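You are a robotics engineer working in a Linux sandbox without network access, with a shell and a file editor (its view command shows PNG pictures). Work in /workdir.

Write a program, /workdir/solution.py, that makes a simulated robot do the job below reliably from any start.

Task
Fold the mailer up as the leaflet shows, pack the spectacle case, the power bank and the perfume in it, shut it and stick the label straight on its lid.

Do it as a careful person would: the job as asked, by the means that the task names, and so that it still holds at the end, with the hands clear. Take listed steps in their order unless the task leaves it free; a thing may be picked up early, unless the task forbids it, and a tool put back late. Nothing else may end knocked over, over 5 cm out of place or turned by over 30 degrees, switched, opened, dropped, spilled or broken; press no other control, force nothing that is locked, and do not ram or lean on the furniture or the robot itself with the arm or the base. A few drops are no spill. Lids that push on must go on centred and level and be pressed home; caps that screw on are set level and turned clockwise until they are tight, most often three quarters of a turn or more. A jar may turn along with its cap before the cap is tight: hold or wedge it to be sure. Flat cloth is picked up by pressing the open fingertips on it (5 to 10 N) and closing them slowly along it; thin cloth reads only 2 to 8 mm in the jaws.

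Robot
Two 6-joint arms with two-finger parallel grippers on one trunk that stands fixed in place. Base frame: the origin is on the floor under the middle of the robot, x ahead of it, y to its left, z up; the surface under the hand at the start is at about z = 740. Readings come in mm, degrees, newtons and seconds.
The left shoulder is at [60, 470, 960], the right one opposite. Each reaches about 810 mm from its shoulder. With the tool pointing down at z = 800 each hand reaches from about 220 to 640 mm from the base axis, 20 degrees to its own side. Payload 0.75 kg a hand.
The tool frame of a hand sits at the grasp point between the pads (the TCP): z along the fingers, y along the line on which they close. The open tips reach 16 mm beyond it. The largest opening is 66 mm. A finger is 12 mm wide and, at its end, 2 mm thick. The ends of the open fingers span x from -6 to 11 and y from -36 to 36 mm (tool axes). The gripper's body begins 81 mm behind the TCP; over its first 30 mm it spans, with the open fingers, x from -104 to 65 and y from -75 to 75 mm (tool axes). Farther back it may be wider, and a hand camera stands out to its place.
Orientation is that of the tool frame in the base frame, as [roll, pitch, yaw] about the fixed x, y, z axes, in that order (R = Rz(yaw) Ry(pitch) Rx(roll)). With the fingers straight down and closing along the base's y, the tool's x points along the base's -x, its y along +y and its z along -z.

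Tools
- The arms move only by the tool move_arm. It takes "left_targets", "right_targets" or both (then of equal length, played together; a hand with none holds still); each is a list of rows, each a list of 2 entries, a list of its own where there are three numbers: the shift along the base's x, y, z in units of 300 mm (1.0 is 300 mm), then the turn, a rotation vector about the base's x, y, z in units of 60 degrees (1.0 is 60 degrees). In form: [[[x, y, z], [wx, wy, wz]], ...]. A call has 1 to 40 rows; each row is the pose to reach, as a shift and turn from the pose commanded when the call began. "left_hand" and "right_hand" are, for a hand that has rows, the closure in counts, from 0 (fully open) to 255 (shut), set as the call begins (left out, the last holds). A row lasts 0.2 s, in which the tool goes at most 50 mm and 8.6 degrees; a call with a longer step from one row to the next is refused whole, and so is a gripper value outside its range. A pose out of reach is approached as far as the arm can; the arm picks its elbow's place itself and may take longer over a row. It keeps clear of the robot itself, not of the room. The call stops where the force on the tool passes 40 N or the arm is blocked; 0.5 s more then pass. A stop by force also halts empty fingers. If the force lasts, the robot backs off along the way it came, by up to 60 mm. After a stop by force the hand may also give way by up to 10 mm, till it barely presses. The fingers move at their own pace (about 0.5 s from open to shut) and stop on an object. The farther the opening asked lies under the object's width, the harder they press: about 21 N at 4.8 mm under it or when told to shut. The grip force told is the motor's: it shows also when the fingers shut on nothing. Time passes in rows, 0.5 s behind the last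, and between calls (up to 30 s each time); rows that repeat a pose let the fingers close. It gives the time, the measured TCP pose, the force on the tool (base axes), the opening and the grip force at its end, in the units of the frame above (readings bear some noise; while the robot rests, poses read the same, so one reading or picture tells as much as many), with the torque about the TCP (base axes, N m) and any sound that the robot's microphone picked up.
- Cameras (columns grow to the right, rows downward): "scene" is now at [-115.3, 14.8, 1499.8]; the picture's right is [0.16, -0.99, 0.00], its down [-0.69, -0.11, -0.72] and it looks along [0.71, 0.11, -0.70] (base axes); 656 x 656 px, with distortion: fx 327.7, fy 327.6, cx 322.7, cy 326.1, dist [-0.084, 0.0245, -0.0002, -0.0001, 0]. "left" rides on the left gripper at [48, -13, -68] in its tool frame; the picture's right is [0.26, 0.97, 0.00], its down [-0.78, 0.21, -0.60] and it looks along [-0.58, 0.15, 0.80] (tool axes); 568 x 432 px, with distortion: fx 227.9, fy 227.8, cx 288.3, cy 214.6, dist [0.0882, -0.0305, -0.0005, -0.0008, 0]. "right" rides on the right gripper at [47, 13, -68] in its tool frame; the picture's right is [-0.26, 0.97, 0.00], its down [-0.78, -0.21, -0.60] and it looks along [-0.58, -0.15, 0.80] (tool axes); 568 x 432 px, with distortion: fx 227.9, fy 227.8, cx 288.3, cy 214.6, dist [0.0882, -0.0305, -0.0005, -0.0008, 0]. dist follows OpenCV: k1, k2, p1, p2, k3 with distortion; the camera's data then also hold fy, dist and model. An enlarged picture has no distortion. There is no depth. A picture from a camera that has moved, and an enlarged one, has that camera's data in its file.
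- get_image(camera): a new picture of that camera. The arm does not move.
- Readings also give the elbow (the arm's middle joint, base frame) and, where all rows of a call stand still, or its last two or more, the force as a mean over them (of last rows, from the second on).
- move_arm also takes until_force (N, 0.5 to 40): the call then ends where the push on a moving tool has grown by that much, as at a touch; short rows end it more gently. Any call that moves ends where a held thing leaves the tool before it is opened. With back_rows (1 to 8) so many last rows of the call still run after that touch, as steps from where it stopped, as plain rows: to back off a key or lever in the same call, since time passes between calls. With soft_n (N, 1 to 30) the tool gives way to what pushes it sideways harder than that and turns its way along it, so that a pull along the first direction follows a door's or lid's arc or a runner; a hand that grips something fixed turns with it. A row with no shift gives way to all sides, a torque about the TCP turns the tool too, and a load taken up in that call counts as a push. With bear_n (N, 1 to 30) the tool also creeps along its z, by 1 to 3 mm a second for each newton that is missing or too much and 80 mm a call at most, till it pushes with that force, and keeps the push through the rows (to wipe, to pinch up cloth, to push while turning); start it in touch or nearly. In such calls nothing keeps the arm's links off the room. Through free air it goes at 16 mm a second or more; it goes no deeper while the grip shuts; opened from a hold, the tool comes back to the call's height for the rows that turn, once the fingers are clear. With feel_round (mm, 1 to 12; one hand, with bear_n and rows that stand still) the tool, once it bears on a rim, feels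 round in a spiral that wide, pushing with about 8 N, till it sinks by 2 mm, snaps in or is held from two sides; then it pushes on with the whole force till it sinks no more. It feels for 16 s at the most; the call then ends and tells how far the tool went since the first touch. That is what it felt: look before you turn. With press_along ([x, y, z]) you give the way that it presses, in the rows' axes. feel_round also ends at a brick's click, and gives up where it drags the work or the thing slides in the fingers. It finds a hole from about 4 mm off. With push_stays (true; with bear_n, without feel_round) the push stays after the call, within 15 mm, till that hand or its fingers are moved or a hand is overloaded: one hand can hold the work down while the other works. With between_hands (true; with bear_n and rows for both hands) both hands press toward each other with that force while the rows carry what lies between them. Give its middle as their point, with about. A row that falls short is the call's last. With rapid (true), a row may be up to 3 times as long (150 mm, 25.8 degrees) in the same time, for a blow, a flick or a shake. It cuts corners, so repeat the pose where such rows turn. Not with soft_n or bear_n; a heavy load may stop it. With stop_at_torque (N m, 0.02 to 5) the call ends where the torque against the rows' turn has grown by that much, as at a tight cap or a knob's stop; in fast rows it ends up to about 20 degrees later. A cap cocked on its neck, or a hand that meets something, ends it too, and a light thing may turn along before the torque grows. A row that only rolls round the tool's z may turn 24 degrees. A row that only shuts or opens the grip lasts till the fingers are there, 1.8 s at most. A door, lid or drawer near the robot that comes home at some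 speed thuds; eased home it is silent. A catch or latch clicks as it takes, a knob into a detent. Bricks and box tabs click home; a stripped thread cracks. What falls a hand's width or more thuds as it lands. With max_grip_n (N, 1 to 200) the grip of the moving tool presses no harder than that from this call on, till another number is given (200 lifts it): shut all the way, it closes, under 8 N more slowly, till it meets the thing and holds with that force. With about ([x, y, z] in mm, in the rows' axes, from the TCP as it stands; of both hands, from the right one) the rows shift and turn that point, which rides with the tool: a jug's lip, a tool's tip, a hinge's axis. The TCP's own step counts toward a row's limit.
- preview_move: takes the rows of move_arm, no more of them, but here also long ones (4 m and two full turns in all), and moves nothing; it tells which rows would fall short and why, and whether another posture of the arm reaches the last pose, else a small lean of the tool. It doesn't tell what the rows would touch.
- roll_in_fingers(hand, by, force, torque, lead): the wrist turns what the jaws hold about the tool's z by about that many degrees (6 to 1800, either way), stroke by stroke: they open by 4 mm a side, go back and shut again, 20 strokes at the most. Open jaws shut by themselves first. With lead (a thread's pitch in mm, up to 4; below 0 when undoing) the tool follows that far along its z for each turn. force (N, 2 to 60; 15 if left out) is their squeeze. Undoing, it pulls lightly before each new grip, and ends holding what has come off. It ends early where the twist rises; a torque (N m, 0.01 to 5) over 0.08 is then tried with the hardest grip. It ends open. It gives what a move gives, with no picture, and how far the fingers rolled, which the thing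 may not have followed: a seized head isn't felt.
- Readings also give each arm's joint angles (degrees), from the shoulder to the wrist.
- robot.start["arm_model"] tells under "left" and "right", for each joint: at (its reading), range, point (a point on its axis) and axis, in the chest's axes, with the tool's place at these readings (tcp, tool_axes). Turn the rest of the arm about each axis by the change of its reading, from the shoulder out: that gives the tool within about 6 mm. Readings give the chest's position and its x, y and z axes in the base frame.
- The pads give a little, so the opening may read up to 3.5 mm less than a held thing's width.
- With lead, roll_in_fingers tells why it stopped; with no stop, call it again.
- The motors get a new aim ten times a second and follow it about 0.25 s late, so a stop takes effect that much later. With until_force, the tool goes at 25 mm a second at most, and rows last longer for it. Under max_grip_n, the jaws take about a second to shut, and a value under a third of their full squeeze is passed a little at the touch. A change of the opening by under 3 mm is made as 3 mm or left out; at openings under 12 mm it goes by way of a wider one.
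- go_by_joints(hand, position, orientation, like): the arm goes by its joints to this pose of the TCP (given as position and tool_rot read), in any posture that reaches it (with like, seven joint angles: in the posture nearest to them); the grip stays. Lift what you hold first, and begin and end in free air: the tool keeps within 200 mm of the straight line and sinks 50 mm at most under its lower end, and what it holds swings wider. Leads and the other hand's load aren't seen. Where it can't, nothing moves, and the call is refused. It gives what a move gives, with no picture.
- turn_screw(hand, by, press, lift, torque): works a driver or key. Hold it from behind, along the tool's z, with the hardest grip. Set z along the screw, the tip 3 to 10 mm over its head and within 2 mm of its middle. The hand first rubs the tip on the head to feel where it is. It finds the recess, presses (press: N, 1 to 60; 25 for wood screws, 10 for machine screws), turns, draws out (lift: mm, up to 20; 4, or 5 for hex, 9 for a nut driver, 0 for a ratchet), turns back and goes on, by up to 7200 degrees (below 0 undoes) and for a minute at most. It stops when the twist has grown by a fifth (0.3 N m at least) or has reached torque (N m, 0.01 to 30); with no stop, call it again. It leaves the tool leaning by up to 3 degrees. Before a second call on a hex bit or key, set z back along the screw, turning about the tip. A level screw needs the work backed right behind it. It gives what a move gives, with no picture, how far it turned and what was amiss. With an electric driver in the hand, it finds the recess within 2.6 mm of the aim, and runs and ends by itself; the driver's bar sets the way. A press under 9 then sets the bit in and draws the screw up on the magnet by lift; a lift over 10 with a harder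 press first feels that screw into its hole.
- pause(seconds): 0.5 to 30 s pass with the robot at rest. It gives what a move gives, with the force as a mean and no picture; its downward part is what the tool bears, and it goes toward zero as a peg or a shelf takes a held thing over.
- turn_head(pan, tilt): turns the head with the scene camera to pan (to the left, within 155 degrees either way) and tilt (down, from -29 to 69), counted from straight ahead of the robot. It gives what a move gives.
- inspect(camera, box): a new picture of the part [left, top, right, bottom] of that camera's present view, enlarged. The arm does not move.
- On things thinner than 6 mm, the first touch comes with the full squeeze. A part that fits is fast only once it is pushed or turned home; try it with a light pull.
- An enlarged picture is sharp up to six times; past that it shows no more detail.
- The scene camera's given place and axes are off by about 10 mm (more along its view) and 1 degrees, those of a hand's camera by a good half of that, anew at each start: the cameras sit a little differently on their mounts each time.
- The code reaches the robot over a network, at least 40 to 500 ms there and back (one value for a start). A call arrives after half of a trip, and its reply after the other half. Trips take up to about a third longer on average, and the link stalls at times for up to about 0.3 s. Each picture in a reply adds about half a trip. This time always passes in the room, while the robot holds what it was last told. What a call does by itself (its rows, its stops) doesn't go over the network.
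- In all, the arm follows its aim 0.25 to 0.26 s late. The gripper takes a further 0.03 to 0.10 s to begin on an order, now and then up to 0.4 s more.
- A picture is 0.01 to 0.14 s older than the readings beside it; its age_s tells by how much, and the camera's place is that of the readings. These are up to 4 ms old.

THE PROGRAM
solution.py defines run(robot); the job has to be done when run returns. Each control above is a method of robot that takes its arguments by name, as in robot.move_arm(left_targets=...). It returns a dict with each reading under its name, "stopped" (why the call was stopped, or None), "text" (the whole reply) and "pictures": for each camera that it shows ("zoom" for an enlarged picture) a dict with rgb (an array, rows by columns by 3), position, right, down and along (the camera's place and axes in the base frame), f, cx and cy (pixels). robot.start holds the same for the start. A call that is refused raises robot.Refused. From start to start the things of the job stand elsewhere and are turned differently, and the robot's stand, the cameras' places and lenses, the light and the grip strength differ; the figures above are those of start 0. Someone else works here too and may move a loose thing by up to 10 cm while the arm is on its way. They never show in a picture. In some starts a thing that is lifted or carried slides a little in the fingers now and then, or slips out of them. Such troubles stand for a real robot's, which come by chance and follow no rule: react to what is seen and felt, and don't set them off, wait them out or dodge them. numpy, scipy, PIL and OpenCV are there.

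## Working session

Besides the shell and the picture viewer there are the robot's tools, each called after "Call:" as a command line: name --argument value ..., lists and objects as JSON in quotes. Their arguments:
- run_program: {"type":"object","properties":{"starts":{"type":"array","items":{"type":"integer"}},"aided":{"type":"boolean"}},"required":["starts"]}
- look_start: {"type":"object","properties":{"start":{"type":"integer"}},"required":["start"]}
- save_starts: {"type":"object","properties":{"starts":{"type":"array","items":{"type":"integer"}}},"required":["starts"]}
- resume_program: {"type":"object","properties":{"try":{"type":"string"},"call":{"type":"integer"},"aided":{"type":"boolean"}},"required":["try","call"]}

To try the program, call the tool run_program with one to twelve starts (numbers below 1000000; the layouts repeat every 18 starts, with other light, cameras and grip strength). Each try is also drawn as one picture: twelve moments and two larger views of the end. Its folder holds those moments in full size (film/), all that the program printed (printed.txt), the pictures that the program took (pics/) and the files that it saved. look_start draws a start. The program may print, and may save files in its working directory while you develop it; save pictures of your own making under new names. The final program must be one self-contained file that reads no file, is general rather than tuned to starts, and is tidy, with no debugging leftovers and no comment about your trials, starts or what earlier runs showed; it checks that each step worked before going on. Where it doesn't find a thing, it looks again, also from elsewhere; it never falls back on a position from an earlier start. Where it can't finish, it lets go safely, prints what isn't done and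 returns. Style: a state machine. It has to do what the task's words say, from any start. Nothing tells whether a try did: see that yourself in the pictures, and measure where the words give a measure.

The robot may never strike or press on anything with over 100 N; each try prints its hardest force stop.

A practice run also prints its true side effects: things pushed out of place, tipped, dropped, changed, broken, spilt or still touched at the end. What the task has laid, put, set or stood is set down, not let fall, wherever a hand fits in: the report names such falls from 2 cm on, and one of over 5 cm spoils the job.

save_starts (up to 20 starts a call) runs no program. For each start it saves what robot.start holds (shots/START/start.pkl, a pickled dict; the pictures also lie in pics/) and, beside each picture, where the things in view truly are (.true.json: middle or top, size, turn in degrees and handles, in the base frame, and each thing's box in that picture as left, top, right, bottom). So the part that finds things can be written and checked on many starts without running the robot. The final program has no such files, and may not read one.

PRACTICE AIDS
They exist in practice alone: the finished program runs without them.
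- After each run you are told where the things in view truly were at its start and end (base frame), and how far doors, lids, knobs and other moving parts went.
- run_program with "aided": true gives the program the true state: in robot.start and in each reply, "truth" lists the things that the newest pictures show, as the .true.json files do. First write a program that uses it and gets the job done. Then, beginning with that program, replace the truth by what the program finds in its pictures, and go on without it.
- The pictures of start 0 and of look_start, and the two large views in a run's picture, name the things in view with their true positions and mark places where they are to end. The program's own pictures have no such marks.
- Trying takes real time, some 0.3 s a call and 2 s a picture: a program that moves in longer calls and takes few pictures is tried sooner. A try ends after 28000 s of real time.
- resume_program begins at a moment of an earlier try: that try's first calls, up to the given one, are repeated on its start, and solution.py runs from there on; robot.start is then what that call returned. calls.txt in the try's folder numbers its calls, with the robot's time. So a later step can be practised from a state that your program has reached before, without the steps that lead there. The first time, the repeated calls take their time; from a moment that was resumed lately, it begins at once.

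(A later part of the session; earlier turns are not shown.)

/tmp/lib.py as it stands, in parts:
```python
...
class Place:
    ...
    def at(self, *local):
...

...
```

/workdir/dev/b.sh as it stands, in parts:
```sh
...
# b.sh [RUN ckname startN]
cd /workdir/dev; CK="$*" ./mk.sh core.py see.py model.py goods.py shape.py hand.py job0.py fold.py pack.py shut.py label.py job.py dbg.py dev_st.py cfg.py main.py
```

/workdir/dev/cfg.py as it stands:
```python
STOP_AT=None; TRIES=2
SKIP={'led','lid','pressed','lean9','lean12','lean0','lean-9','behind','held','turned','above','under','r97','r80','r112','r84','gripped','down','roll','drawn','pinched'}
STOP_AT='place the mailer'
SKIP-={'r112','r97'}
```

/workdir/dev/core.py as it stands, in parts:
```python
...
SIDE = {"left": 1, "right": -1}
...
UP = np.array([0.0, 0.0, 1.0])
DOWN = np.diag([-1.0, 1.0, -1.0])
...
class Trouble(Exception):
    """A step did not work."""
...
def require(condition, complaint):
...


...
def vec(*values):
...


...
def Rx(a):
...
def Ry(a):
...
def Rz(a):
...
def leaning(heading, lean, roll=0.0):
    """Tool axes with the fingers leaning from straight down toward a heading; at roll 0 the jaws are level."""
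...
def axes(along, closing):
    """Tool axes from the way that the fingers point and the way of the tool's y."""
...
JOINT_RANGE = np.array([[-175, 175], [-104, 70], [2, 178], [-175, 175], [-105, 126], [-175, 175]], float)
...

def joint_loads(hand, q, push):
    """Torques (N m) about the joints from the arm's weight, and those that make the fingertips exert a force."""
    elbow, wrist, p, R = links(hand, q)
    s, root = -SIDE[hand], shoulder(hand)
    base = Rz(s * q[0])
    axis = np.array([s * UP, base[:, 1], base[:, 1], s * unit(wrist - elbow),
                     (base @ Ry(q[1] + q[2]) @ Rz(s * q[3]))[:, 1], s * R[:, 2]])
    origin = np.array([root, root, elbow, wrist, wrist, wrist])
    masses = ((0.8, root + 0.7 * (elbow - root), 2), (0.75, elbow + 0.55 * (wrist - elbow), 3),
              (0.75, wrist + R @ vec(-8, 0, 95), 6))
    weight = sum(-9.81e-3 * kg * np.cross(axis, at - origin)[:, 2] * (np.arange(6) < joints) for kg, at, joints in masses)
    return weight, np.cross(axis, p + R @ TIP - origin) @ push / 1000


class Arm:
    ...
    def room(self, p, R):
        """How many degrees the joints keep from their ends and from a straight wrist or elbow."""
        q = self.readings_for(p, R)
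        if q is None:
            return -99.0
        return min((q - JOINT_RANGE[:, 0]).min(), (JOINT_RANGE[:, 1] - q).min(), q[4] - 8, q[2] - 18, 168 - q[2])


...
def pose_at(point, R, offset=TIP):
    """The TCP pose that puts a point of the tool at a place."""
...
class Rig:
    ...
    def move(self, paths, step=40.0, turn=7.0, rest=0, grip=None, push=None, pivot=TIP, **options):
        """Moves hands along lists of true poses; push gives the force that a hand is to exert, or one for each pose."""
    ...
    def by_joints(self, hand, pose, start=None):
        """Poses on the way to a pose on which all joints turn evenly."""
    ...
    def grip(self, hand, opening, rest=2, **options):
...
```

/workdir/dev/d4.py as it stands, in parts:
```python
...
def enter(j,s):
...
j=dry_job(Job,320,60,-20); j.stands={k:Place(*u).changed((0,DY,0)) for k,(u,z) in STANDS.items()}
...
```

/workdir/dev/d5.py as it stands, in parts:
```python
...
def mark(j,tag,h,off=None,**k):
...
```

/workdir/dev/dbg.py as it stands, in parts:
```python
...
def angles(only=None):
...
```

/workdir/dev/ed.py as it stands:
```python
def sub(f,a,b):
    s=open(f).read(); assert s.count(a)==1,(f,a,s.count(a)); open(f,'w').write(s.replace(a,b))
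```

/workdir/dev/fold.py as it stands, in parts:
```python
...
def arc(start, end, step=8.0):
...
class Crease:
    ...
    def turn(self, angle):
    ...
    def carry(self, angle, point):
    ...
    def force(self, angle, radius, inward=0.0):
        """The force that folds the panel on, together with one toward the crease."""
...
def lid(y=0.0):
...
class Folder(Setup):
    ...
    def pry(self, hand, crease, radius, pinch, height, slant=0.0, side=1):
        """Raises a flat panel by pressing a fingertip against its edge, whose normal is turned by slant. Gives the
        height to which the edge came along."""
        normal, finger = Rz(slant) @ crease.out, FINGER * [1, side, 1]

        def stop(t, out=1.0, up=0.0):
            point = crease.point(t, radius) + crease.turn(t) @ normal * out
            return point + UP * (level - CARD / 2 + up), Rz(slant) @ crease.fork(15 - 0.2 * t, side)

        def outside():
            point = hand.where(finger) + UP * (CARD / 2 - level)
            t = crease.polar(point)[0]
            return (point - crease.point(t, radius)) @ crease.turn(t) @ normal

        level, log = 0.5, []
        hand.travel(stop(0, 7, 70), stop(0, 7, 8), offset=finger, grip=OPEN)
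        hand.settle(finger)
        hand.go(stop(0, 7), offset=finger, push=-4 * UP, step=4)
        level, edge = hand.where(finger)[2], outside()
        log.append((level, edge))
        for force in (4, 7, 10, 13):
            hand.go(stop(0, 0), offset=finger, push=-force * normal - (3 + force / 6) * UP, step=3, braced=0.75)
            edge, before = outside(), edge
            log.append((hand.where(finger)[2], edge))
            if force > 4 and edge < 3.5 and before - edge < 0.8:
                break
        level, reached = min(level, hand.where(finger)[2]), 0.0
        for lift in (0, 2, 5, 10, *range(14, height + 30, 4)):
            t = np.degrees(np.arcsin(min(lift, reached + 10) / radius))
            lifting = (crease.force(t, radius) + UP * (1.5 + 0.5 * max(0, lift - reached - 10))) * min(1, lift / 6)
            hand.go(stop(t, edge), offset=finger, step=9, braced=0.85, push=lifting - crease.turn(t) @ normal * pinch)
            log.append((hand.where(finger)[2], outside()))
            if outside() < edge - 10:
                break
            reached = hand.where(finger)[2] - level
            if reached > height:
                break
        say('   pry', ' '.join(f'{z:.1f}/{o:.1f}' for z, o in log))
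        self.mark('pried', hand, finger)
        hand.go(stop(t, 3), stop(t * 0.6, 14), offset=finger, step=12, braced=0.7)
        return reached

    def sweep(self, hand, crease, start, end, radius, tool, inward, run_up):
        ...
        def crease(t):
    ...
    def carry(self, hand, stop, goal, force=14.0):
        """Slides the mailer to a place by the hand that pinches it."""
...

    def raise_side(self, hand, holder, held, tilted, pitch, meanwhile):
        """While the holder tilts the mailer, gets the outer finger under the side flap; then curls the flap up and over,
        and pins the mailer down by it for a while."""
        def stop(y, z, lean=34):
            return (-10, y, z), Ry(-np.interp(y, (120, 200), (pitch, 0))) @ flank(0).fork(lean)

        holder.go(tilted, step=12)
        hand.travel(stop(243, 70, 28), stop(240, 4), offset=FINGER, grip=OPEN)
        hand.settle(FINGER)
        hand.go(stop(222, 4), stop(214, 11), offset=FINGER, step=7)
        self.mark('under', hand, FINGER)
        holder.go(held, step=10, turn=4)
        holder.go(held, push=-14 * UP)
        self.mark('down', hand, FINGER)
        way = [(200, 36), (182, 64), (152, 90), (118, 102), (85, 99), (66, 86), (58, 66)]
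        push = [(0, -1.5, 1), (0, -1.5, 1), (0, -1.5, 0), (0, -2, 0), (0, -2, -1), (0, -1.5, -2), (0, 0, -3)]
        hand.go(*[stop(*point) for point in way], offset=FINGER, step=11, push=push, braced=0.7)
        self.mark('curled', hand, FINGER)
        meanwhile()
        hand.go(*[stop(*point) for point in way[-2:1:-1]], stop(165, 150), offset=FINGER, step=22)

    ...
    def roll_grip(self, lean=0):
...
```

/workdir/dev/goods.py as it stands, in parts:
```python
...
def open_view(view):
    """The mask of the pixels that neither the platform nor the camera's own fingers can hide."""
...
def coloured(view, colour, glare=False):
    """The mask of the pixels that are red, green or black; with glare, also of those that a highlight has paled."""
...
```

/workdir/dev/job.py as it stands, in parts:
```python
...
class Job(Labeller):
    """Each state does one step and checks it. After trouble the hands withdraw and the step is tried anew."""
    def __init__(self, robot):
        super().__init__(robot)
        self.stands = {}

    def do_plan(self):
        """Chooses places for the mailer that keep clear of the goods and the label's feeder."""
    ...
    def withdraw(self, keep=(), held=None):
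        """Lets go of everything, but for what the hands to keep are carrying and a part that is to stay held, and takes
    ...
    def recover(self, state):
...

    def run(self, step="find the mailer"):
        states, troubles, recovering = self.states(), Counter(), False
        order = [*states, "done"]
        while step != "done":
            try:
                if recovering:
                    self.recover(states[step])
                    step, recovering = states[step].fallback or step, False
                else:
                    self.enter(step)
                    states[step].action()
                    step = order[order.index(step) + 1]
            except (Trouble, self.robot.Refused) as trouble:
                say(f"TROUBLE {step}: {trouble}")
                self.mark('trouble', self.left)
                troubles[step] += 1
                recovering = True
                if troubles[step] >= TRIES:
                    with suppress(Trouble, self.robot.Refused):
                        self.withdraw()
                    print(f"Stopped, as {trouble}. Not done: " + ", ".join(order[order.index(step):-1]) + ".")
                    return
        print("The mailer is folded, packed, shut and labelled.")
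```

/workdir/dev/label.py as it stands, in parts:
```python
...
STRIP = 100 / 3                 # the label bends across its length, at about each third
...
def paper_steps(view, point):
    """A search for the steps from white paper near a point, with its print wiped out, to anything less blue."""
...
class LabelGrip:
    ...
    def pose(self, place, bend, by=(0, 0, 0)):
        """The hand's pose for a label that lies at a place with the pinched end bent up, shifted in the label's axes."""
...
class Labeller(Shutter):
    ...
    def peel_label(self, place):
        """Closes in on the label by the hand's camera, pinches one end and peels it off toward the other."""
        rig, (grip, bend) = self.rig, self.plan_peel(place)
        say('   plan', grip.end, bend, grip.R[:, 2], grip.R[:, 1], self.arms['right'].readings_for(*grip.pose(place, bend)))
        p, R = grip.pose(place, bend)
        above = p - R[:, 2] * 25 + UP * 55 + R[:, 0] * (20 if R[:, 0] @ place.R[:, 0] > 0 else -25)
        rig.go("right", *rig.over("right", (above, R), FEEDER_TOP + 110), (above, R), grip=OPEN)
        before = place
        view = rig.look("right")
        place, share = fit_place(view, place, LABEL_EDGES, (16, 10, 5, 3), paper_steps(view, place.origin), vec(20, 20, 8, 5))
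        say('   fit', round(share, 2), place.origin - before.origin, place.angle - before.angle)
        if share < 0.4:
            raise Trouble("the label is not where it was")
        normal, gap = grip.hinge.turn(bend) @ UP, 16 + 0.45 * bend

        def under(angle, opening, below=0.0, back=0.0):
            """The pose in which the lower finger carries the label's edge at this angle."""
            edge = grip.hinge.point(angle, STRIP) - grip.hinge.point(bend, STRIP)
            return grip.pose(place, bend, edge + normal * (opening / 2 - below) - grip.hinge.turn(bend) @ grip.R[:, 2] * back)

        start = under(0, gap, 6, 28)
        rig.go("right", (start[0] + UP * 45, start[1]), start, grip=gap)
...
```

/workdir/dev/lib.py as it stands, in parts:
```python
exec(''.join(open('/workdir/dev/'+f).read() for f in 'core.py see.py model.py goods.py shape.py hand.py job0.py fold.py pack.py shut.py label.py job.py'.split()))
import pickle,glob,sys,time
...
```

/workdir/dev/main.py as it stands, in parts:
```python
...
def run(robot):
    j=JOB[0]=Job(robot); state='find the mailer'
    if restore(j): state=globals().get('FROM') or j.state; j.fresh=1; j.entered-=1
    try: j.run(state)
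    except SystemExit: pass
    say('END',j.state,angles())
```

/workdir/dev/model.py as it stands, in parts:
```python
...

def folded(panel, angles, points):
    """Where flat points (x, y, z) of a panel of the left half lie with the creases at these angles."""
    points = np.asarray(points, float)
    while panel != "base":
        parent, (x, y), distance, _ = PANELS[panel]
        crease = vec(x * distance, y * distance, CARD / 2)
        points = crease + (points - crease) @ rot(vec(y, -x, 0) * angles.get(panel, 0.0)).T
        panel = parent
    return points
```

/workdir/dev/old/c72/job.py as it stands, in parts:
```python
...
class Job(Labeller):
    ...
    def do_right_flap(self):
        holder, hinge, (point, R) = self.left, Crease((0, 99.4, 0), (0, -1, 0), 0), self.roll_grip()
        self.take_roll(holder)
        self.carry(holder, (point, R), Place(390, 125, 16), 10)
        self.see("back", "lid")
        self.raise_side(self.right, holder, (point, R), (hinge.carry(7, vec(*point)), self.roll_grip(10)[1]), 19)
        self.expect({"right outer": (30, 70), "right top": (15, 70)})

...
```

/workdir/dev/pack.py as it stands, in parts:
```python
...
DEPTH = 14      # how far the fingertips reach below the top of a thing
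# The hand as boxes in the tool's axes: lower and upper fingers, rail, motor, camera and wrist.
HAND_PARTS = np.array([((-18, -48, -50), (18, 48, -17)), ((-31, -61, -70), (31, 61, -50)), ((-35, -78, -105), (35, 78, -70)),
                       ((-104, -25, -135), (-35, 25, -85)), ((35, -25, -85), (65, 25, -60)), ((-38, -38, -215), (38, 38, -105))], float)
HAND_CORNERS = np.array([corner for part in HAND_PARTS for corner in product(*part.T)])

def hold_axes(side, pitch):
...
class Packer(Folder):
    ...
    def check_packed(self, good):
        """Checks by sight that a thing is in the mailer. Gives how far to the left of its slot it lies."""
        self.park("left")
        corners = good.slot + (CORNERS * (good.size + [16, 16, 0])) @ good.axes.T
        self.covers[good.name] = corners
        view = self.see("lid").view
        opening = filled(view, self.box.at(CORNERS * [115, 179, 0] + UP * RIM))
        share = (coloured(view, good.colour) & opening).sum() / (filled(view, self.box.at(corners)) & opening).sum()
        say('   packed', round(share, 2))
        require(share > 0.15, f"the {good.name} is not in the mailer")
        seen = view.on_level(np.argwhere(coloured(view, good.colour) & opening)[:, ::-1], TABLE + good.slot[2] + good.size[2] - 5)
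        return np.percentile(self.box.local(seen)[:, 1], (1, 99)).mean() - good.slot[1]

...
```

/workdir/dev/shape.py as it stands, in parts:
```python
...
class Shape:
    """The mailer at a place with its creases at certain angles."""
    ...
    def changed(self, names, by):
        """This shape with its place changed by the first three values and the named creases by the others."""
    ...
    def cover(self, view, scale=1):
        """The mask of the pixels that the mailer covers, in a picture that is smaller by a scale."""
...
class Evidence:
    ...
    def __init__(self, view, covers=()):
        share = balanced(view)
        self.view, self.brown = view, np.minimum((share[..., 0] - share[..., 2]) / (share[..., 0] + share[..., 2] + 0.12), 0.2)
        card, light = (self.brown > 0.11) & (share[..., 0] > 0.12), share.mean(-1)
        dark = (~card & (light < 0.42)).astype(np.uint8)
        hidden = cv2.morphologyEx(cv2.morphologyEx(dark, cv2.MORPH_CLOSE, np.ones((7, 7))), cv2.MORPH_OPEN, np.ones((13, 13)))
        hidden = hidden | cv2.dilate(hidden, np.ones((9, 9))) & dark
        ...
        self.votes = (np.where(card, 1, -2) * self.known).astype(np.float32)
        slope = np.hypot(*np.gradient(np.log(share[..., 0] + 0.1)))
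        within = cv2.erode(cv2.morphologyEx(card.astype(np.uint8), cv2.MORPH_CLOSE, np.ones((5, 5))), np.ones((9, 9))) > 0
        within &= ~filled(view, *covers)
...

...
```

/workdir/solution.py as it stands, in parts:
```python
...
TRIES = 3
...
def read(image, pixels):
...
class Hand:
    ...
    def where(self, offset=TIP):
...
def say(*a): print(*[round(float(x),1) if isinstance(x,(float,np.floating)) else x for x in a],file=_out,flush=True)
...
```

```bash
cd /workdir/dev && cp cfg0.py cfg.py && for f in core see model goods shape hand job0 fold pack shut label job; do cp $f.py old/${f}_101.py; done && python3 - <<'E'
from ed import sub
s=open('model.py').read(); s=s[:s.index('\n\ndef folded(')]; open('model.py','w').write(s)
sub('fold.py','''"""Raises a flat panel by pressing a fingertip against its edge, whose normal is turned by slant. Gives the
        height to which the edge came along."""''','''"""Raises a flat panel to a height by pressing a fingertip against its edge, whose normal is turned by slant."""''')
sub('fold.py','        level, log = 0.5, []\n','        level = 0.5\n        log = []  # dev\n')
sub('fold.py','        log.append((level, edge))\n','        log.append((level, edge))  # dev\n')
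sub('fold.py','            log.append((hand.where(finger)[2], edge))\n','            log.append((hand.where(finger)[2], edge))  # dev\n')
sub('fold.py','            log.append((hand.where(finger)[2], outside()))\n','            log.append((hand.where(finger)[2], outside()))  # dev\n')
sub('fold.py','step=12, braced=0.7)\n        return reached\n','step=12, braced=0.7)\n')
sub('label.py','        before = place\n','        before = place  # dev\n')
sub('job.py','''        self.stands = {}

''','''        self.stands, self.step = {}, "find the mailer"

''')
s=open('job.py').read(); s=s[:s.index('    def run(self, step=')]+'''    def run(self):
        states, troubles, recovering = self.states(), Counter(), False
        order = [*states, "done"]
        while self.step != "done":
            state, rest = states[self.step], order[order.index(self.step):]
            try:
                if recovering:
                    self.recover(state)
                    self.step, recovering = state.fallback or self.step, False
                else:
                    self.enter(self.step)
                    state.action()
                    self.step = rest[1]
            except (Trouble, self.robot.Refused) as trouble:
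                print(f"Could not {self.step}: {trouble}.")
                say(f"TROUBLE {self.step}: {trouble}")
                self.mark('trouble', self.left)
                troubles[self.step] += 1
                recovering = True
                if troubles[self.step] >= TRIES:
                    with suppress(Trouble, self.robot.Refused):
                        self.withdraw()
                    print("Stopped. Not done: " + ", ".join(rest[:-1]) + ".")
                    return
        print("The mailer is folded, packed, shut and labelled.")
'''
open('job.py','w').write(s)
sub('main.py','''    try: j.run(state)''','''    j.step=state
    try: j.run()''')
E
grep -n "\.run(" *.py | head; grep -n "folded(" *.py | head -5
cat > final.py <<'E'
"""Builds ../solution.py from the sources without the development hooks."""
import ast, sys
src="".join(open(f"{n}.py").read() for n in "core see model goods shape hand job0 fold pack shut label job".split())
drop=set()
for node in ast.walk(ast.parse(src)):
    if isinstance(node,ast.Expr) and isinstance(node.value,ast.Call) and ast.unparse(node.value.func) in ("say","self.mark","self.seen","self.enter"):
        drop|=set(range(node.lineno,node.end_lineno+1))
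lines=[l for i,l in enumerate(src.splitlines(),1) if i not in drop and not l.endswith("# dev")]
out="\n".join(lines).rstrip()+"\n\n\ndef run(robot):\n    Job(robot).run()\n"
tree=ast.parse(out); open(sys.argv[1] if len(sys.argv)>1 else "../solution.py","w").write(out)
import re, collections
words=collections.Counter(re.findall(r"[A-Za-z_]\w*",out))
for node in ast.walk(tree):
    if isinstance(node,(ast.FunctionDef,ast.ClassDef)) and words[node.name]<2 and not node.name.startswith("__"): print("unused",node.name)
    if isinstance(node,ast.FunctionDef):
        loads={n.id for n in ast.walk(node) if isinstance(n,ast.Name) and isinstance(n.ctx,ast.Load)}
        for n in ast.walk(node):
            name=n.id if isinstance(n,ast.Name) and isinstance(n.ctx,ast.Store) else n.arg if isinstance(n,ast.arg) else None
            if name and name not in loads and name not in ("_","self"): print("unused local",node.name,name)
for node in tree.body:
    for n in ast.walk(node) if isinstance(node,(ast.Assign,ast.Import,ast.ImportFrom)) else ():
        name=n.id if isinstance(n,ast.Name) and isinstance(n.ctx,ast.Store) else (n.asname or n.name) if isinstance(n,ast.alias) else None
        if name and words[name]<2: print("unused global",name)
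for i,l in enumerate(out.splitlines(),1):
    if len(l)>125: print(i,len(l),l)
print(len(out.splitlines()),"lines")
E
python3 final.py /tmp/f.py
```

```text
d4.py:33:try: j.run('lift the lid')
main.py:25:    try: j.run()
dry.py:69:                    W=j.box.at(folded(n,STATE[side],PP[n])*MIRROR[side])
e34.py:13:                W=j.box.at(folded(n,a,PP[n])*MIRROR[side]); d,w=dist(W,pose,0,('tip','finger'))
e35.py:9:        L+=[j.box.at(folded(n,a,PP[n][::2])*MIRROR[side]) for n in ('lid','tuck','wing','inner','front','outer')]
e37.py:9:            L+=[j.box.at(folded(n,a,PP[n][::2])*MIRROR[side]) for n in ('lid','tuck','wing','inner','front','outer')]
model_v1.py:23:def folded(panel, angles, points):
196 135         if q is None or np.abs(q - last.q).max() > 60 or (np.abs(q - JOINT_RANGE.mean(1)) > np.ptp(JOINT_RANGE, axis=1) / 2 - 2).any():
648 127     "wing": ("lid", (0, 1), 86.5, [(126, 86.5), (128, 99), (137, 112.7), (161, 132), (174.5, 140), (211.5, 140), (231, 87.5)]),
739 142             edges += [(core + out * good.rounding + way * t + UP * half[2], way, out) for t in np.arange(9 - half[along], half[along] - 8, 3)]
813 132         return Shape(self.place.changed(by[:3]), {**self.angles, **{n: self.angles.get(n, 0.0) + b for n, b in zip(names, by[3:])}})
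830 138         corners = [(panel.outline + UP * z) @ R.T + t for panel, z, R, t in zip(WHOLE.values(), self.faces(view.pose[0]), self.R, self.t)]
856 127         self.view, self.brown = view, np.minimum((share[..., 0] - share[..., 2]) / (share[..., 0] + share[..., 2] + 0.12), 0.2)
859 126         hidden = cv2.morphologyEx(cv2.morphologyEx(dark, cv2.MORPH_CLOSE, np.ones((7, 7))), cv2.MORPH_OPEN, np.ones((13, 13)))
866 128         self.rough = np.where(within, np.minimum(cv2.GaussianBlur(slope, (0, 0), 1.6) / 0.09, 1.3) - 0.35, 0).astype(np.float32)
886 127             shape = max([shape] + [Shape(shape.place, {**shape.angles, name: angle}) for angle in angles], key=self.full_score)
920 135         return cv2.morphologyEx(wrong.astype(np.uint8), cv2.MORPH_OPEN, np.ones((5, 5))).sum() / max(1, (self.votes * cover > 0).sum())
1192 129         self.rig.move({hand.name: self.rig.by_joints(hand.name, pose_at(vec(self.box.origin[0] - 20, SIDE[hand.name] * 300, 900),
1193 144                                                                         Rz(SIDE[hand.name] * -90) @ Ry(-20) @ DOWN @ Rz(SIDE[hand.name] * -90)))
1348 131         hand.go(*map(stop, arc(0, 162, 12)), offset=FINGER, step=7, rest=1, push=[crease(t).force(t, 40) for t in arc(0, 162, 12)])
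1488 148 # Each of the goods: its colour, its size and the radius of its edges; the middle of its underside in the mailer and its axes there; and the ways to
1493 129          Good("spectacle case", "red", vec(135, 48, 26), 7, vec(-6, 0, CARD + 26), Ry(-8) @ Rx(-3) @ Rz(-90), ((1, 8), (-1, 8))))
1498 136                        ((-104, -25, -135), (-35, 25, -85)), ((35, -25, -85), (65, 25, -60)), ((-38, -38, -215), (38, 38, -105))], float)
1542 138         return pose_at(self.box.at(good.slot + good.axes[:, 2] * (good.size[2] - DEPTH)), self.box.R @ good.axes @ hold_axes(side, pitch))
1548 129             take = pose_at(place.at(0, 0, good.size[2] - DEPTH), Rz(place.angle + half_turn) @ Rx(lean) @ hold_axes(side, pitch))
1596 140         for vias in ([], [(vec(310, 310, low + 20), pose[1])], [(start[0] + vec(0, 70, 20), start[1]), (vec(310, 380, low + 20), pose[1])]):
1658 130         seen = view.on_level(np.argwhere(coloured(view, good.colour) & opening)[:, ::-1], TABLE + good.slot[2] + good.size[2] - 5)
1731 126         """With one finger on the tuck and one on the lid, swings the lid down and leads the tuck in behind the front wall."""
1766 130         shares = {angle: card[above & (Shape(self.box, {**shut, "lid": angle}).cover(view) > 0)].mean() for angle in (55, 65, 75)}
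1787 136     blue, free = np.sqrt(cv2.morphologyEx(view.smooth[..., 2], cv2.MORPH_CLOSE, np.ones((size, size), np.uint8)) / 255), open_view(view)
1808 131         score = cv2.matchTemplate(pale, sum(part * weight / part.sum() for part, weight in parts).astype(np.float32), cv2.TM_CCORR)
1866 139             poses = [low, (p, R), (p + UP * 100, R)] + [grip.pose(self.label_goal(grip), 30, by) for by in (0 * UP, vec(0, end * 60, 100))]
1882 126         place, share = fit_place(view, place, LABEL_EDGES, (16, 10, 5, 3), paper_steps(view, place.origin), vec(20, 20, 8, 5))
1890 126             return grip.pose(place, bend, edge + normal * (opening / 2 - below) - grip.hinge.turn(bend) @ grip.R[:, 2] * back)
1928 142             return grip.pose(goal, 30, (0, -grip.end * STRIP * (1 - np.cos(share * slopes)).sum(), STRIP * np.sin(share * slopes).sum() + up))
2095 127         self.raise_side(self.right, holder, (point, R), (hinge.carry(7, vec(*point)), self.roll_grip(10)[1]), 19, lambda: None)
2255 lines
```

```bash
cd /workdir/dev && python3 d4.py | tail -3; python3 - <<'E'
from ed import sub
sub('core.py','''        if q is None or np.abs(q - last.q).max() > 60 or (np.abs(q - JOINT_RANGE.mean(1)) > np.ptp(JOINT_RANGE, axis=1) / 2 - 2).any():
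            raise Trouble(f"the {self.hand} hand does not reach")
''','''        require(q is not None and np.abs(q - last.q).max() <= 60 and joint_margin(q) >= 2,
                f"the {self.hand} hand does not reach")
''')
sub('core.py','''def joint_loads(hand, q, push):''','''def joint_margin(q):
    return min((q - JOINT_RANGE[:, 0]).min(), (JOINT_RANGE[:, 1] - q).min())


def joint_loads(hand, q, push):''')
sub('core.py','''        if q is None:
            return -99.0
        return min((q - JOINT_RANGE[:, 0]).min(), (JOINT_RANGE[:, 1] - q).min(), q[4] - 8, q[2] - 18, 168 - q[2])''','''        return -99.0 if q is None else min(joint_margin(q), q[4] - 8, q[2] - 18, 168 - q[2])''')
sub('model.py','''86.5, [(126, 86.5), (128, 99), (137, 112.7), (161, 132), (174.5, 140), (211.5, 140), (231, 87.5)]),''','''86.5,
             [(126, 86.5), (128, 99), (137, 112.7), (161, 132), (174.5, 140), (211.5, 140), (231, 87.5)]),''')
sub('goods.py','''way, out) for t in np.arange(9 - half[along], half[along] - 8, 3)]''','''way, out)
                      for t in np.arange(9 - half[along], half[along] - 8, 3)]''')
sub('shape.py','''        return Shape(self.place.changed(by[:3]), {**self.angles, **{n: self.angles.get(n, 0.0) + b for n, b in zip(names, by[3:])}})''',
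'''        angles = {name: self.angles.get(name, 0.0) + change for name, change in zip(names, by[3:])}
        return Shape(self.place.changed(by[:3]), {**self.angles, **angles})''')
sub('shape.py','''@ R.T + t for panel, z, R, t in zip(''','''@ R.T + t
                   for panel, z, R, t in zip(''')
sub('shape.py','''        self.view, self.brown = view, np.minimum(''','''        self.view = view
        self.brown = np.minimum(''')
sub('shape.py','''        hidden = cv2.morphologyEx(cv2.morphologyEx(dark, cv2.MORPH_CLOSE, np.ones((7, 7))), cv2.MORPH_OPEN, np.ones((13, 13)))
''','''        hidden = cv2.morphologyEx(dark, cv2.MORPH_CLOSE, np.ones((7, 7)))
        hidden = cv2.morphologyEx(hidden, cv2.MORPH_OPEN, np.ones((13, 13)))
''')
sub('shape.py','''        slope = np.hypot(*np.gradient(np.log(share[..., 0] + 0.1)))
''','''        slope = cv2.GaussianBlur(np.hypot(*np.gradient(np.log(share[..., 0] + 0.1))), (0, 0), 1.6)
''')
sub('shape.py','''np.minimum(cv2.GaussianBlur(slope, (0, 0), 1.6) / 0.09, 1.3)''','''np.minimum(slope / 0.09, 1.3)''')
sub('shape.py','''            shape = max([shape] + [Shape(shape.place, {**shape.angles, name: angle}) for angle in angles], key=self.full_score)
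''','''            shapes = [Shape(shape.place, {**shape.angles, name: angle}) for angle in angles]
            shape = max([shape] + shapes, key=self.full_score)
''')
sub('shape.py','''        return cv2.morphologyEx(wrong.astype(np.uint8), cv2.MORPH_OPEN, np.ones((5, 5))).sum() / max(1, (self.votes * cover > 0).sum())''',
'''        wrong = cv2.morphologyEx(wrong.astype(np.uint8), cv2.MORPH_OPEN, np.ones((5, 5)))
        return wrong.sum() / max(1, (self.votes * cover > 0).sum())''')
sub('fold.py','''        self.rig.move({hand.name: self.rig.by_joints(hand.name, pose_at(vec(self.box.origin[0] - 20, SIDE[hand.name] * 300, 900),
                                                                        Rz(SIDE[hand.name] * -90) @ Ry(-20) @ DOWN @ Rz(SIDE[hand.name] * -90)))
                       for hand in hands or self.hands})
''','''        def aside(s):
            return pose_at(vec(self.box.origin[0] - 20, s * 300, 900), leaning(-90 * s, 20, -90 * s))

        self.rig.move({hand.name: self.rig.by_joints(hand.name, aside(SIDE[hand.name])) for hand in hands or self.hands})
''')
sub('fold.py','''step=7, rest=1, push=[crease(t).force(t, 40) for t in arc(0, 162, 12)])''','''step=7, rest=1,
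                push=[crease(t).force(t, 40) for t in arc(0, 162, 12)])''')
sub('pack.py','''# Each of the goods: its colour, its size and the radius of its edges; the middle of its underside in the mailer and its axes there; and the ways to
# hold it (which way round the hand is, and its pitch along the thing), which all keep the hand off the lid.''',
'''# Each of the goods: its colour, its size and the radius of its edges; the middle of its underside in the mailer and its
# axes there; and the ways to hold it (which way round the hand is, and its pitch along the thing), which all keep the
# hand off the lid.''')
sub('pack.py','''Ry(-8) @ Rx(-3) @ Rz(-90), ((1, 8), (-1, 8))))''','''Ry(-8) @ Rx(-3) @ Rz(-90),
              ((1, 8), (-1, 8))))''')
sub('pack.py','''HAND_PARTS = np.array([((-18, -48, -50), (18, 48, -17)), ((-31, -61, -70), (31, 61, -50)), ((-35, -78, -105), (35, 78, -70)),
                       ((-104, -25, -135), (-35, 25, -85)), ((35, -25, -85), (65, 25, -60)), ((-38, -38, -215), (38, 38, -105))], float)''',
'''HAND_PARTS = np.array([((-18, -48, -50), (18, 48, -17)), ((-31, -61, -70), (31, 61, -50)),
                       ((-35, -78, -105), (35, 78, -70)), ((-104, -25, -135), (-35, 25, -85)),
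                       ((35, -25, -85), (65, 25, -60)), ((-38, -38, -215), (38, 38, -105))], float)''')
sub('pack.py','''        return pose_at(self.box.at(good.slot + good.axes[:, 2] * (good.size[2] - DEPTH)), self.box.R @ good.axes @ hold_axes(side, pitch))''',
'''        return pose_at(self.box.at(good.slot + good.axes[:, 2] * (good.size[2] - DEPTH)),
                       self.box.R @ good.axes @ hold_axes(side, pitch))''')
sub('pack.py','''good.size[2] - DEPTH), Rz(place.angle + half_turn)''','''good.size[2] - DEPTH),
                           Rz(place.angle + half_turn)''')
sub('pack.py','''pose[1])], [(start[0] + vec(0, 70, 20)''','''pose[1])],
                     [(start[0] + vec(0, 70, 20)''')
sub('pack.py','''        share = (coloured(view, good.colour) & opening).sum() / (filled''','''        shown = coloured(view, good.colour) & opening
        share = shown.sum() / (filled''')
sub('pack.py','''np.argwhere(coloured(view, good.colour) & opening)''','''np.argwhere(shown)''')
sub('shut.py','''"""With one finger on the tuck and one on the lid, swings the lid down and leads the tuck in behind the front wall."""''','''"""With one finger on the tuck and one on the lid, swings the lid down and leads the tuck in behind the front
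        wall."""''')
sub('shut.py''','''.cover(view) > 0)].mean() for angle in (55, 65, 75)}''','''.cover(view) > 0)].mean()
                  for angle in (55, 65, 75)}''')
sub('label.py','''    blue, free = np.sqrt(cv2.morphologyEx(view.smooth[..., 2], cv2.MORPH_CLOSE, np.ones((size, size), np.uint8)) / 255), open_view(view)
''','''    blue = np.sqrt(cv2.morphologyEx(view.smooth[..., 2], cv2.MORPH_CLOSE, np.ones((size, size), np.uint8)) / 255)
    free = open_view(view)
''')
sub('label.py','''        score = cv2.matchTemplate(pale, sum(part * weight / part.sum() for part, weight in parts).astype(np.float32), cv2.TM_CCORR)
''','''        pattern = sum(part * weight / part.sum() for part, weight in parts)
        score = cv2.matchTemplate(pale, pattern.astype(np.float32), cv2.TM_CCORR)
''')
sub('label.py','''            poses = [low, (p, R), (p + UP * 100, R)] + [grip.pose(''','''            poses = [low, (p, R), (p + UP * 100, R)]
            poses += [grip.pose(''')
sub('label.py','''paper_steps(view, place.origin), vec(20, 20, 8, 5))''','''paper_steps(view, place.origin),
                                 vec(20, 20, 8, 5))''')
sub('label.py','''            return grip.pose(place, bend, edge + normal * (opening / 2 - below) - grip.hinge.turn(bend) @ grip.R[:, 2] * back)''',
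'''            return grip.pose(place, bend, edge + normal * (opening / 2 - below) - along * back)''')
sub('label.py','''        normal, gap = grip.hinge.turn(bend) @ UP, 16 + 0.45 * bend''','''        normal, along, gap = grip.hinge.turn(bend) @ UP, grip.hinge.turn(bend) @ grip.R[:, 2], 16 + 0.45 * bend''')
sub('label.py','''            return grip.pose(goal, 30, (0, -grip.end * STRIP * (1 - np.cos(share * slopes)).sum(), STRIP * np.sin(share * slopes).sum() + up))''',
'''            short, height = STRIP * (1 - np.cos(share * slopes)).sum(), STRIP * np.sin(share * slopes).sum()
            return grip.pose(goal, 30, (0, -grip.end * short, height + up))''')
sub('job.py','''        self.raise_side(self.right, holder, (point, R), (hinge.carry(7, vec(*point)), self.roll_grip(10)[1]), 19, lambda: None)''',
'''        self.raise_side(self.right, holder, (point, R), (hinge.carry(7, vec(*point)), self.roll_grip(10)[1]), 19)''')
sub('fold.py','''held, tilted, pitch, meanwhile):''','''held, tilted, pitch, meanwhile=lambda: None):''')
E
cat >> dry.py <<'E'
E
grep -n "folded" dry.py d4.py d5.py lib.py; sed -n 1,40p d4.py
```

```text
dry.py:69:                    W=j.box.at(folded(n,STATE[side],PP[n])*MIRROR[side])
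# dry run of the state machine: d4.py [v] [python to exec]
import sys
exec(open('lib.py').read()); exec(open('dry.py').read())
VERBOSE='v' in sys.argv[1:]
TYP={'lid':5,'back':44,'front':13,'left outer':47,'right outer':47,'left top':35,'right top':35,'tuck':44}
DY=0
for a in sys.argv[1:]:
    if '=' in a: exec(a)
def sync(j):
    for n,a in j.angles.items():
        w=n.split(' ',1)
        if w[0] in HANDS: STATE[w[0]][w[1]]=a
        else: state(**{n:a})
def see(j,*names):
    if j.state=='lift the lid' and getattr(j,'pried',0): j.angles['lid']=TYP['lid']
    if j.state=='raise the back wall': j.angles['back']=TYP['back']
    if j.state=='lift the front wall' and 'front' in names: j.angles['front']=TYP['front']
    if j.state=='fold the right back ear': j.angles['back']=TYP['back']-10
    sync(j)
def enter(j,s):
    j.state=s; sync(j); print('##',s); j.rig.clicks=0
    if s=='peel the label': raise SystemExit
def mark(j,tag,h,off=None,**k):
    if tag=='trouble': raise SystemExit
    if tag=='lid': j.pried=1
    if tag=='lean-9': j.rig.clicks+=2
    if tag=='drawn': sync(j)
    if tag=='r112' and h.name=='right': state('right',outer=90,top=90,inner=90)
    if tag.startswith('steer'): a,b=eval(tag[5:]); state(lid=a,tuck=b)
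    if VERBOSE: print('--',tag)
Job.see=see; Job.check_shut=lambda j:(j.left.travel(((0, 240, 135), leaning(-90, 50)), grip=OPEN),j.clear(j.left)); Job.enter=enter; Job.mark=mark; Job.do_pack=lambda j,g:None; DryRobot.Refused=KeyError
j=dry_job(Job,320,60,-20); j.stands={k:Place(*u).changed((0,DY,0)) for k,(u,z) in STANDS.items()}
try: j.run('lift the lid')
except SystemExit: print('rows',j.robot.rows,'calls',j.robot.calls)
if 'foot' in sys.argv: [print(k,v) for k,v in FOOT.items() if v[0]>150]Traceback (most recent call last):
  File "/workdir/dev/d4.py", line 33, in <module>
    try: j.run('lift the lid')
         ~~~~~^^^^^^^^^^^^^^^^
TypeError: Job.run() takes 1 positional argument but 2 were given
```

```bash
cd /workdir/dev && python3 - <<'E'
from ed import sub
s=open('old/model_101.py').read(); f=s[s.index('def folded('):]
d=open('dry.py').read(); open('dry.py','w').write(f+'\n'+d)
sub('d4.py',"try: j.run('lift the lid')","j.step='lift the lid'\ntry: j.run()")
E
python3 d4.py | tail -2; python3 final.py; grep -n "say(\|\.mark(\|dev\b\|truth" ../solution.py; grep -n "#" ../solution.py | grep -v -- "-----" | cut -c1-170; tail -40 ../solution.py
```

```text
## peel the label
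rows 1847 calls 278
2281 lines
151:    """One arm's readings, its commanded pose and the errors that lie between its readings and the truth."""
92:JOINT_LAG = vec(0.1, 0.7, 0.4, 0.2, 0.2, 0.22)       # degrees by which a moving joint trails its command
93:JOINT_GIVE = vec(0.8, 0.215, 0.27, 0.5, 0.27, 1.0)   # degrees by which it gives for each N m
155:        self.errors = np.zeros(17)      # joint zeros (6), shoulder shift (3) and tilt (2), camera shift (3) and turn (3)
156:        self.way = np.zeros(6)          # the way that each joint went last, -1 to 1
157:        self.sag = vec(0, 0.17, 0.17, 0.7, 0.6, 0)      # degrees by which a joint sinks for each N m of weight
159:        self.push = np.zeros(3)         # the force that the fingertips are told to exert
637:# Each panel of the left half: its parent, the flat way from its crease outward, the crease's distance that way, and its
638:# flat outline. Panels whose outline begins on the middle line span both halves.
658:PLATFORM = vec(182, 836)        # how far ahead and how high the platform under the arms reaches
935:FINGER = vec(0, 34, 16)     # the tip of the open gripper's working finger
992:# Where each hand looks at the blank from: fingertip x, y, z by the blank's axes; heading, lean and roll of the left hand.
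1006:        self.covers = {}        # the corners, in the mailer's axes, of what lies in it or on it
1161:EAR_SEATED = 92.0               # the back wall's angle when its ears stand on the base
1162:RIM = 64.4                      # the height of the mailer's walls
1163:INNER = FINGER * [1, -1, 1]     # the tip of the other finger
1173:        self.holding = dict.fromkeys(HANDS)     # the part of the mailer that each hand has hold of
1265:    # The back wall
1282:    # The front wall
1332:    # The ears
1364:    # The side walls
1500:# Each of the goods: its colour, its size and the radius of its edges; the middle of its underside in the mailer and its
1501:# axes there; and the ways to hold it (which way round the hand is, and its pitch along the thing), which all keep the
1502:# hand off the lid.
1509:DEPTH = 14      # how far the fingertips reach below the top of a thing
1510:# The hand as boxes in the tool's axes: lower and upper fingers, rail, motor, camera and wrist.
1537:        self.taken = {}     # for a hand that carries a thing, the pose at which it took it
1798:STRIP = 100 / 3                 # the label bends across its length, at about each third
1801:LAYING_TURN = 2.4               # degrees by which a label that lies flat is turned from how it looked while it hung
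1802:RAILING = -680                  # how far to the right a hand may go
1993:# Where the mailer is to stand for each stage (x, y, turn), and the zones round it (x from, x to, y from, y to, in its
1994:# axes) that its flaps and the hands then need.
2003:# What a state does; and after trouble: the creases to look at, the part that a hand keeps hold of lest the mailer tip
2004:# over, and the state in which to go on, if another.
            "raise the left flap": State(self.do_left_flap, ["back", "left outer", "left top"], "front"),
            "roll the left wall": State(self.do_left_roll, ["back", "left outer", "left top", "left inner"], "ear"),
            "raise the right flap": State(self.do_right_flap, ["right outer", "right top"]),
            "roll the right wall": State(self.do_right_roll, ["right outer", "right top", "right inner"]),
            "place the mailer": State(self.do_place, ["lid"]),
            **{f"pack the {good.name}": State(partial(self.do_pack, good), ["lid"]) for good in GOODS},
            **{f"fold the {side} wing": State(partial(self.do_wing, side), ["lid", f"{side} wing"]) for side in HANDS},
            "fold the tuck": State(self.do_tuck, ["lid", "tuck"]),
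            "shut the lid": State(self.do_shut, ["lid", "tuck"]),
            "peel the label": State(self.do_peel, []),
            "lay the label": State(self.do_lay, fallback="peel the label"),
            "press the label on": State(self.do_press),
        }

    def run(self):
        states, troubles, recovering = self.states(), Counter(), False
        order = [*states, "done"]
        while self.step != "done":
            state, rest = states[self.step], order[order.index(self.step):]
            try:
                if recovering:
                    self.recover(state)
                    self.step, recovering = state.fallback or self.step, False
                else:
                    state.action()
                    self.step = rest[1]
            except (Trouble, self.robot.Refused) as trouble:
                print(f"Could not {self.step}: {trouble}.")
                troubles[self.step] += 1
                recovering = True
                if troubles[self.step] >= TRIES:
                    with suppress(Trouble, self.robot.Refused):
                        self.withdraw()
                    print("Stopped. Not done: " + ", ".join(rest[:-1]) + ".")
                    return
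        print("The mailer is folded, packed, shut and labelled.")


def run(robot):
    Job(robot).run()
```

```bash
cd /workdir/dev && cp ../solution.py old/final_101.py
```

```text
(no output)
```

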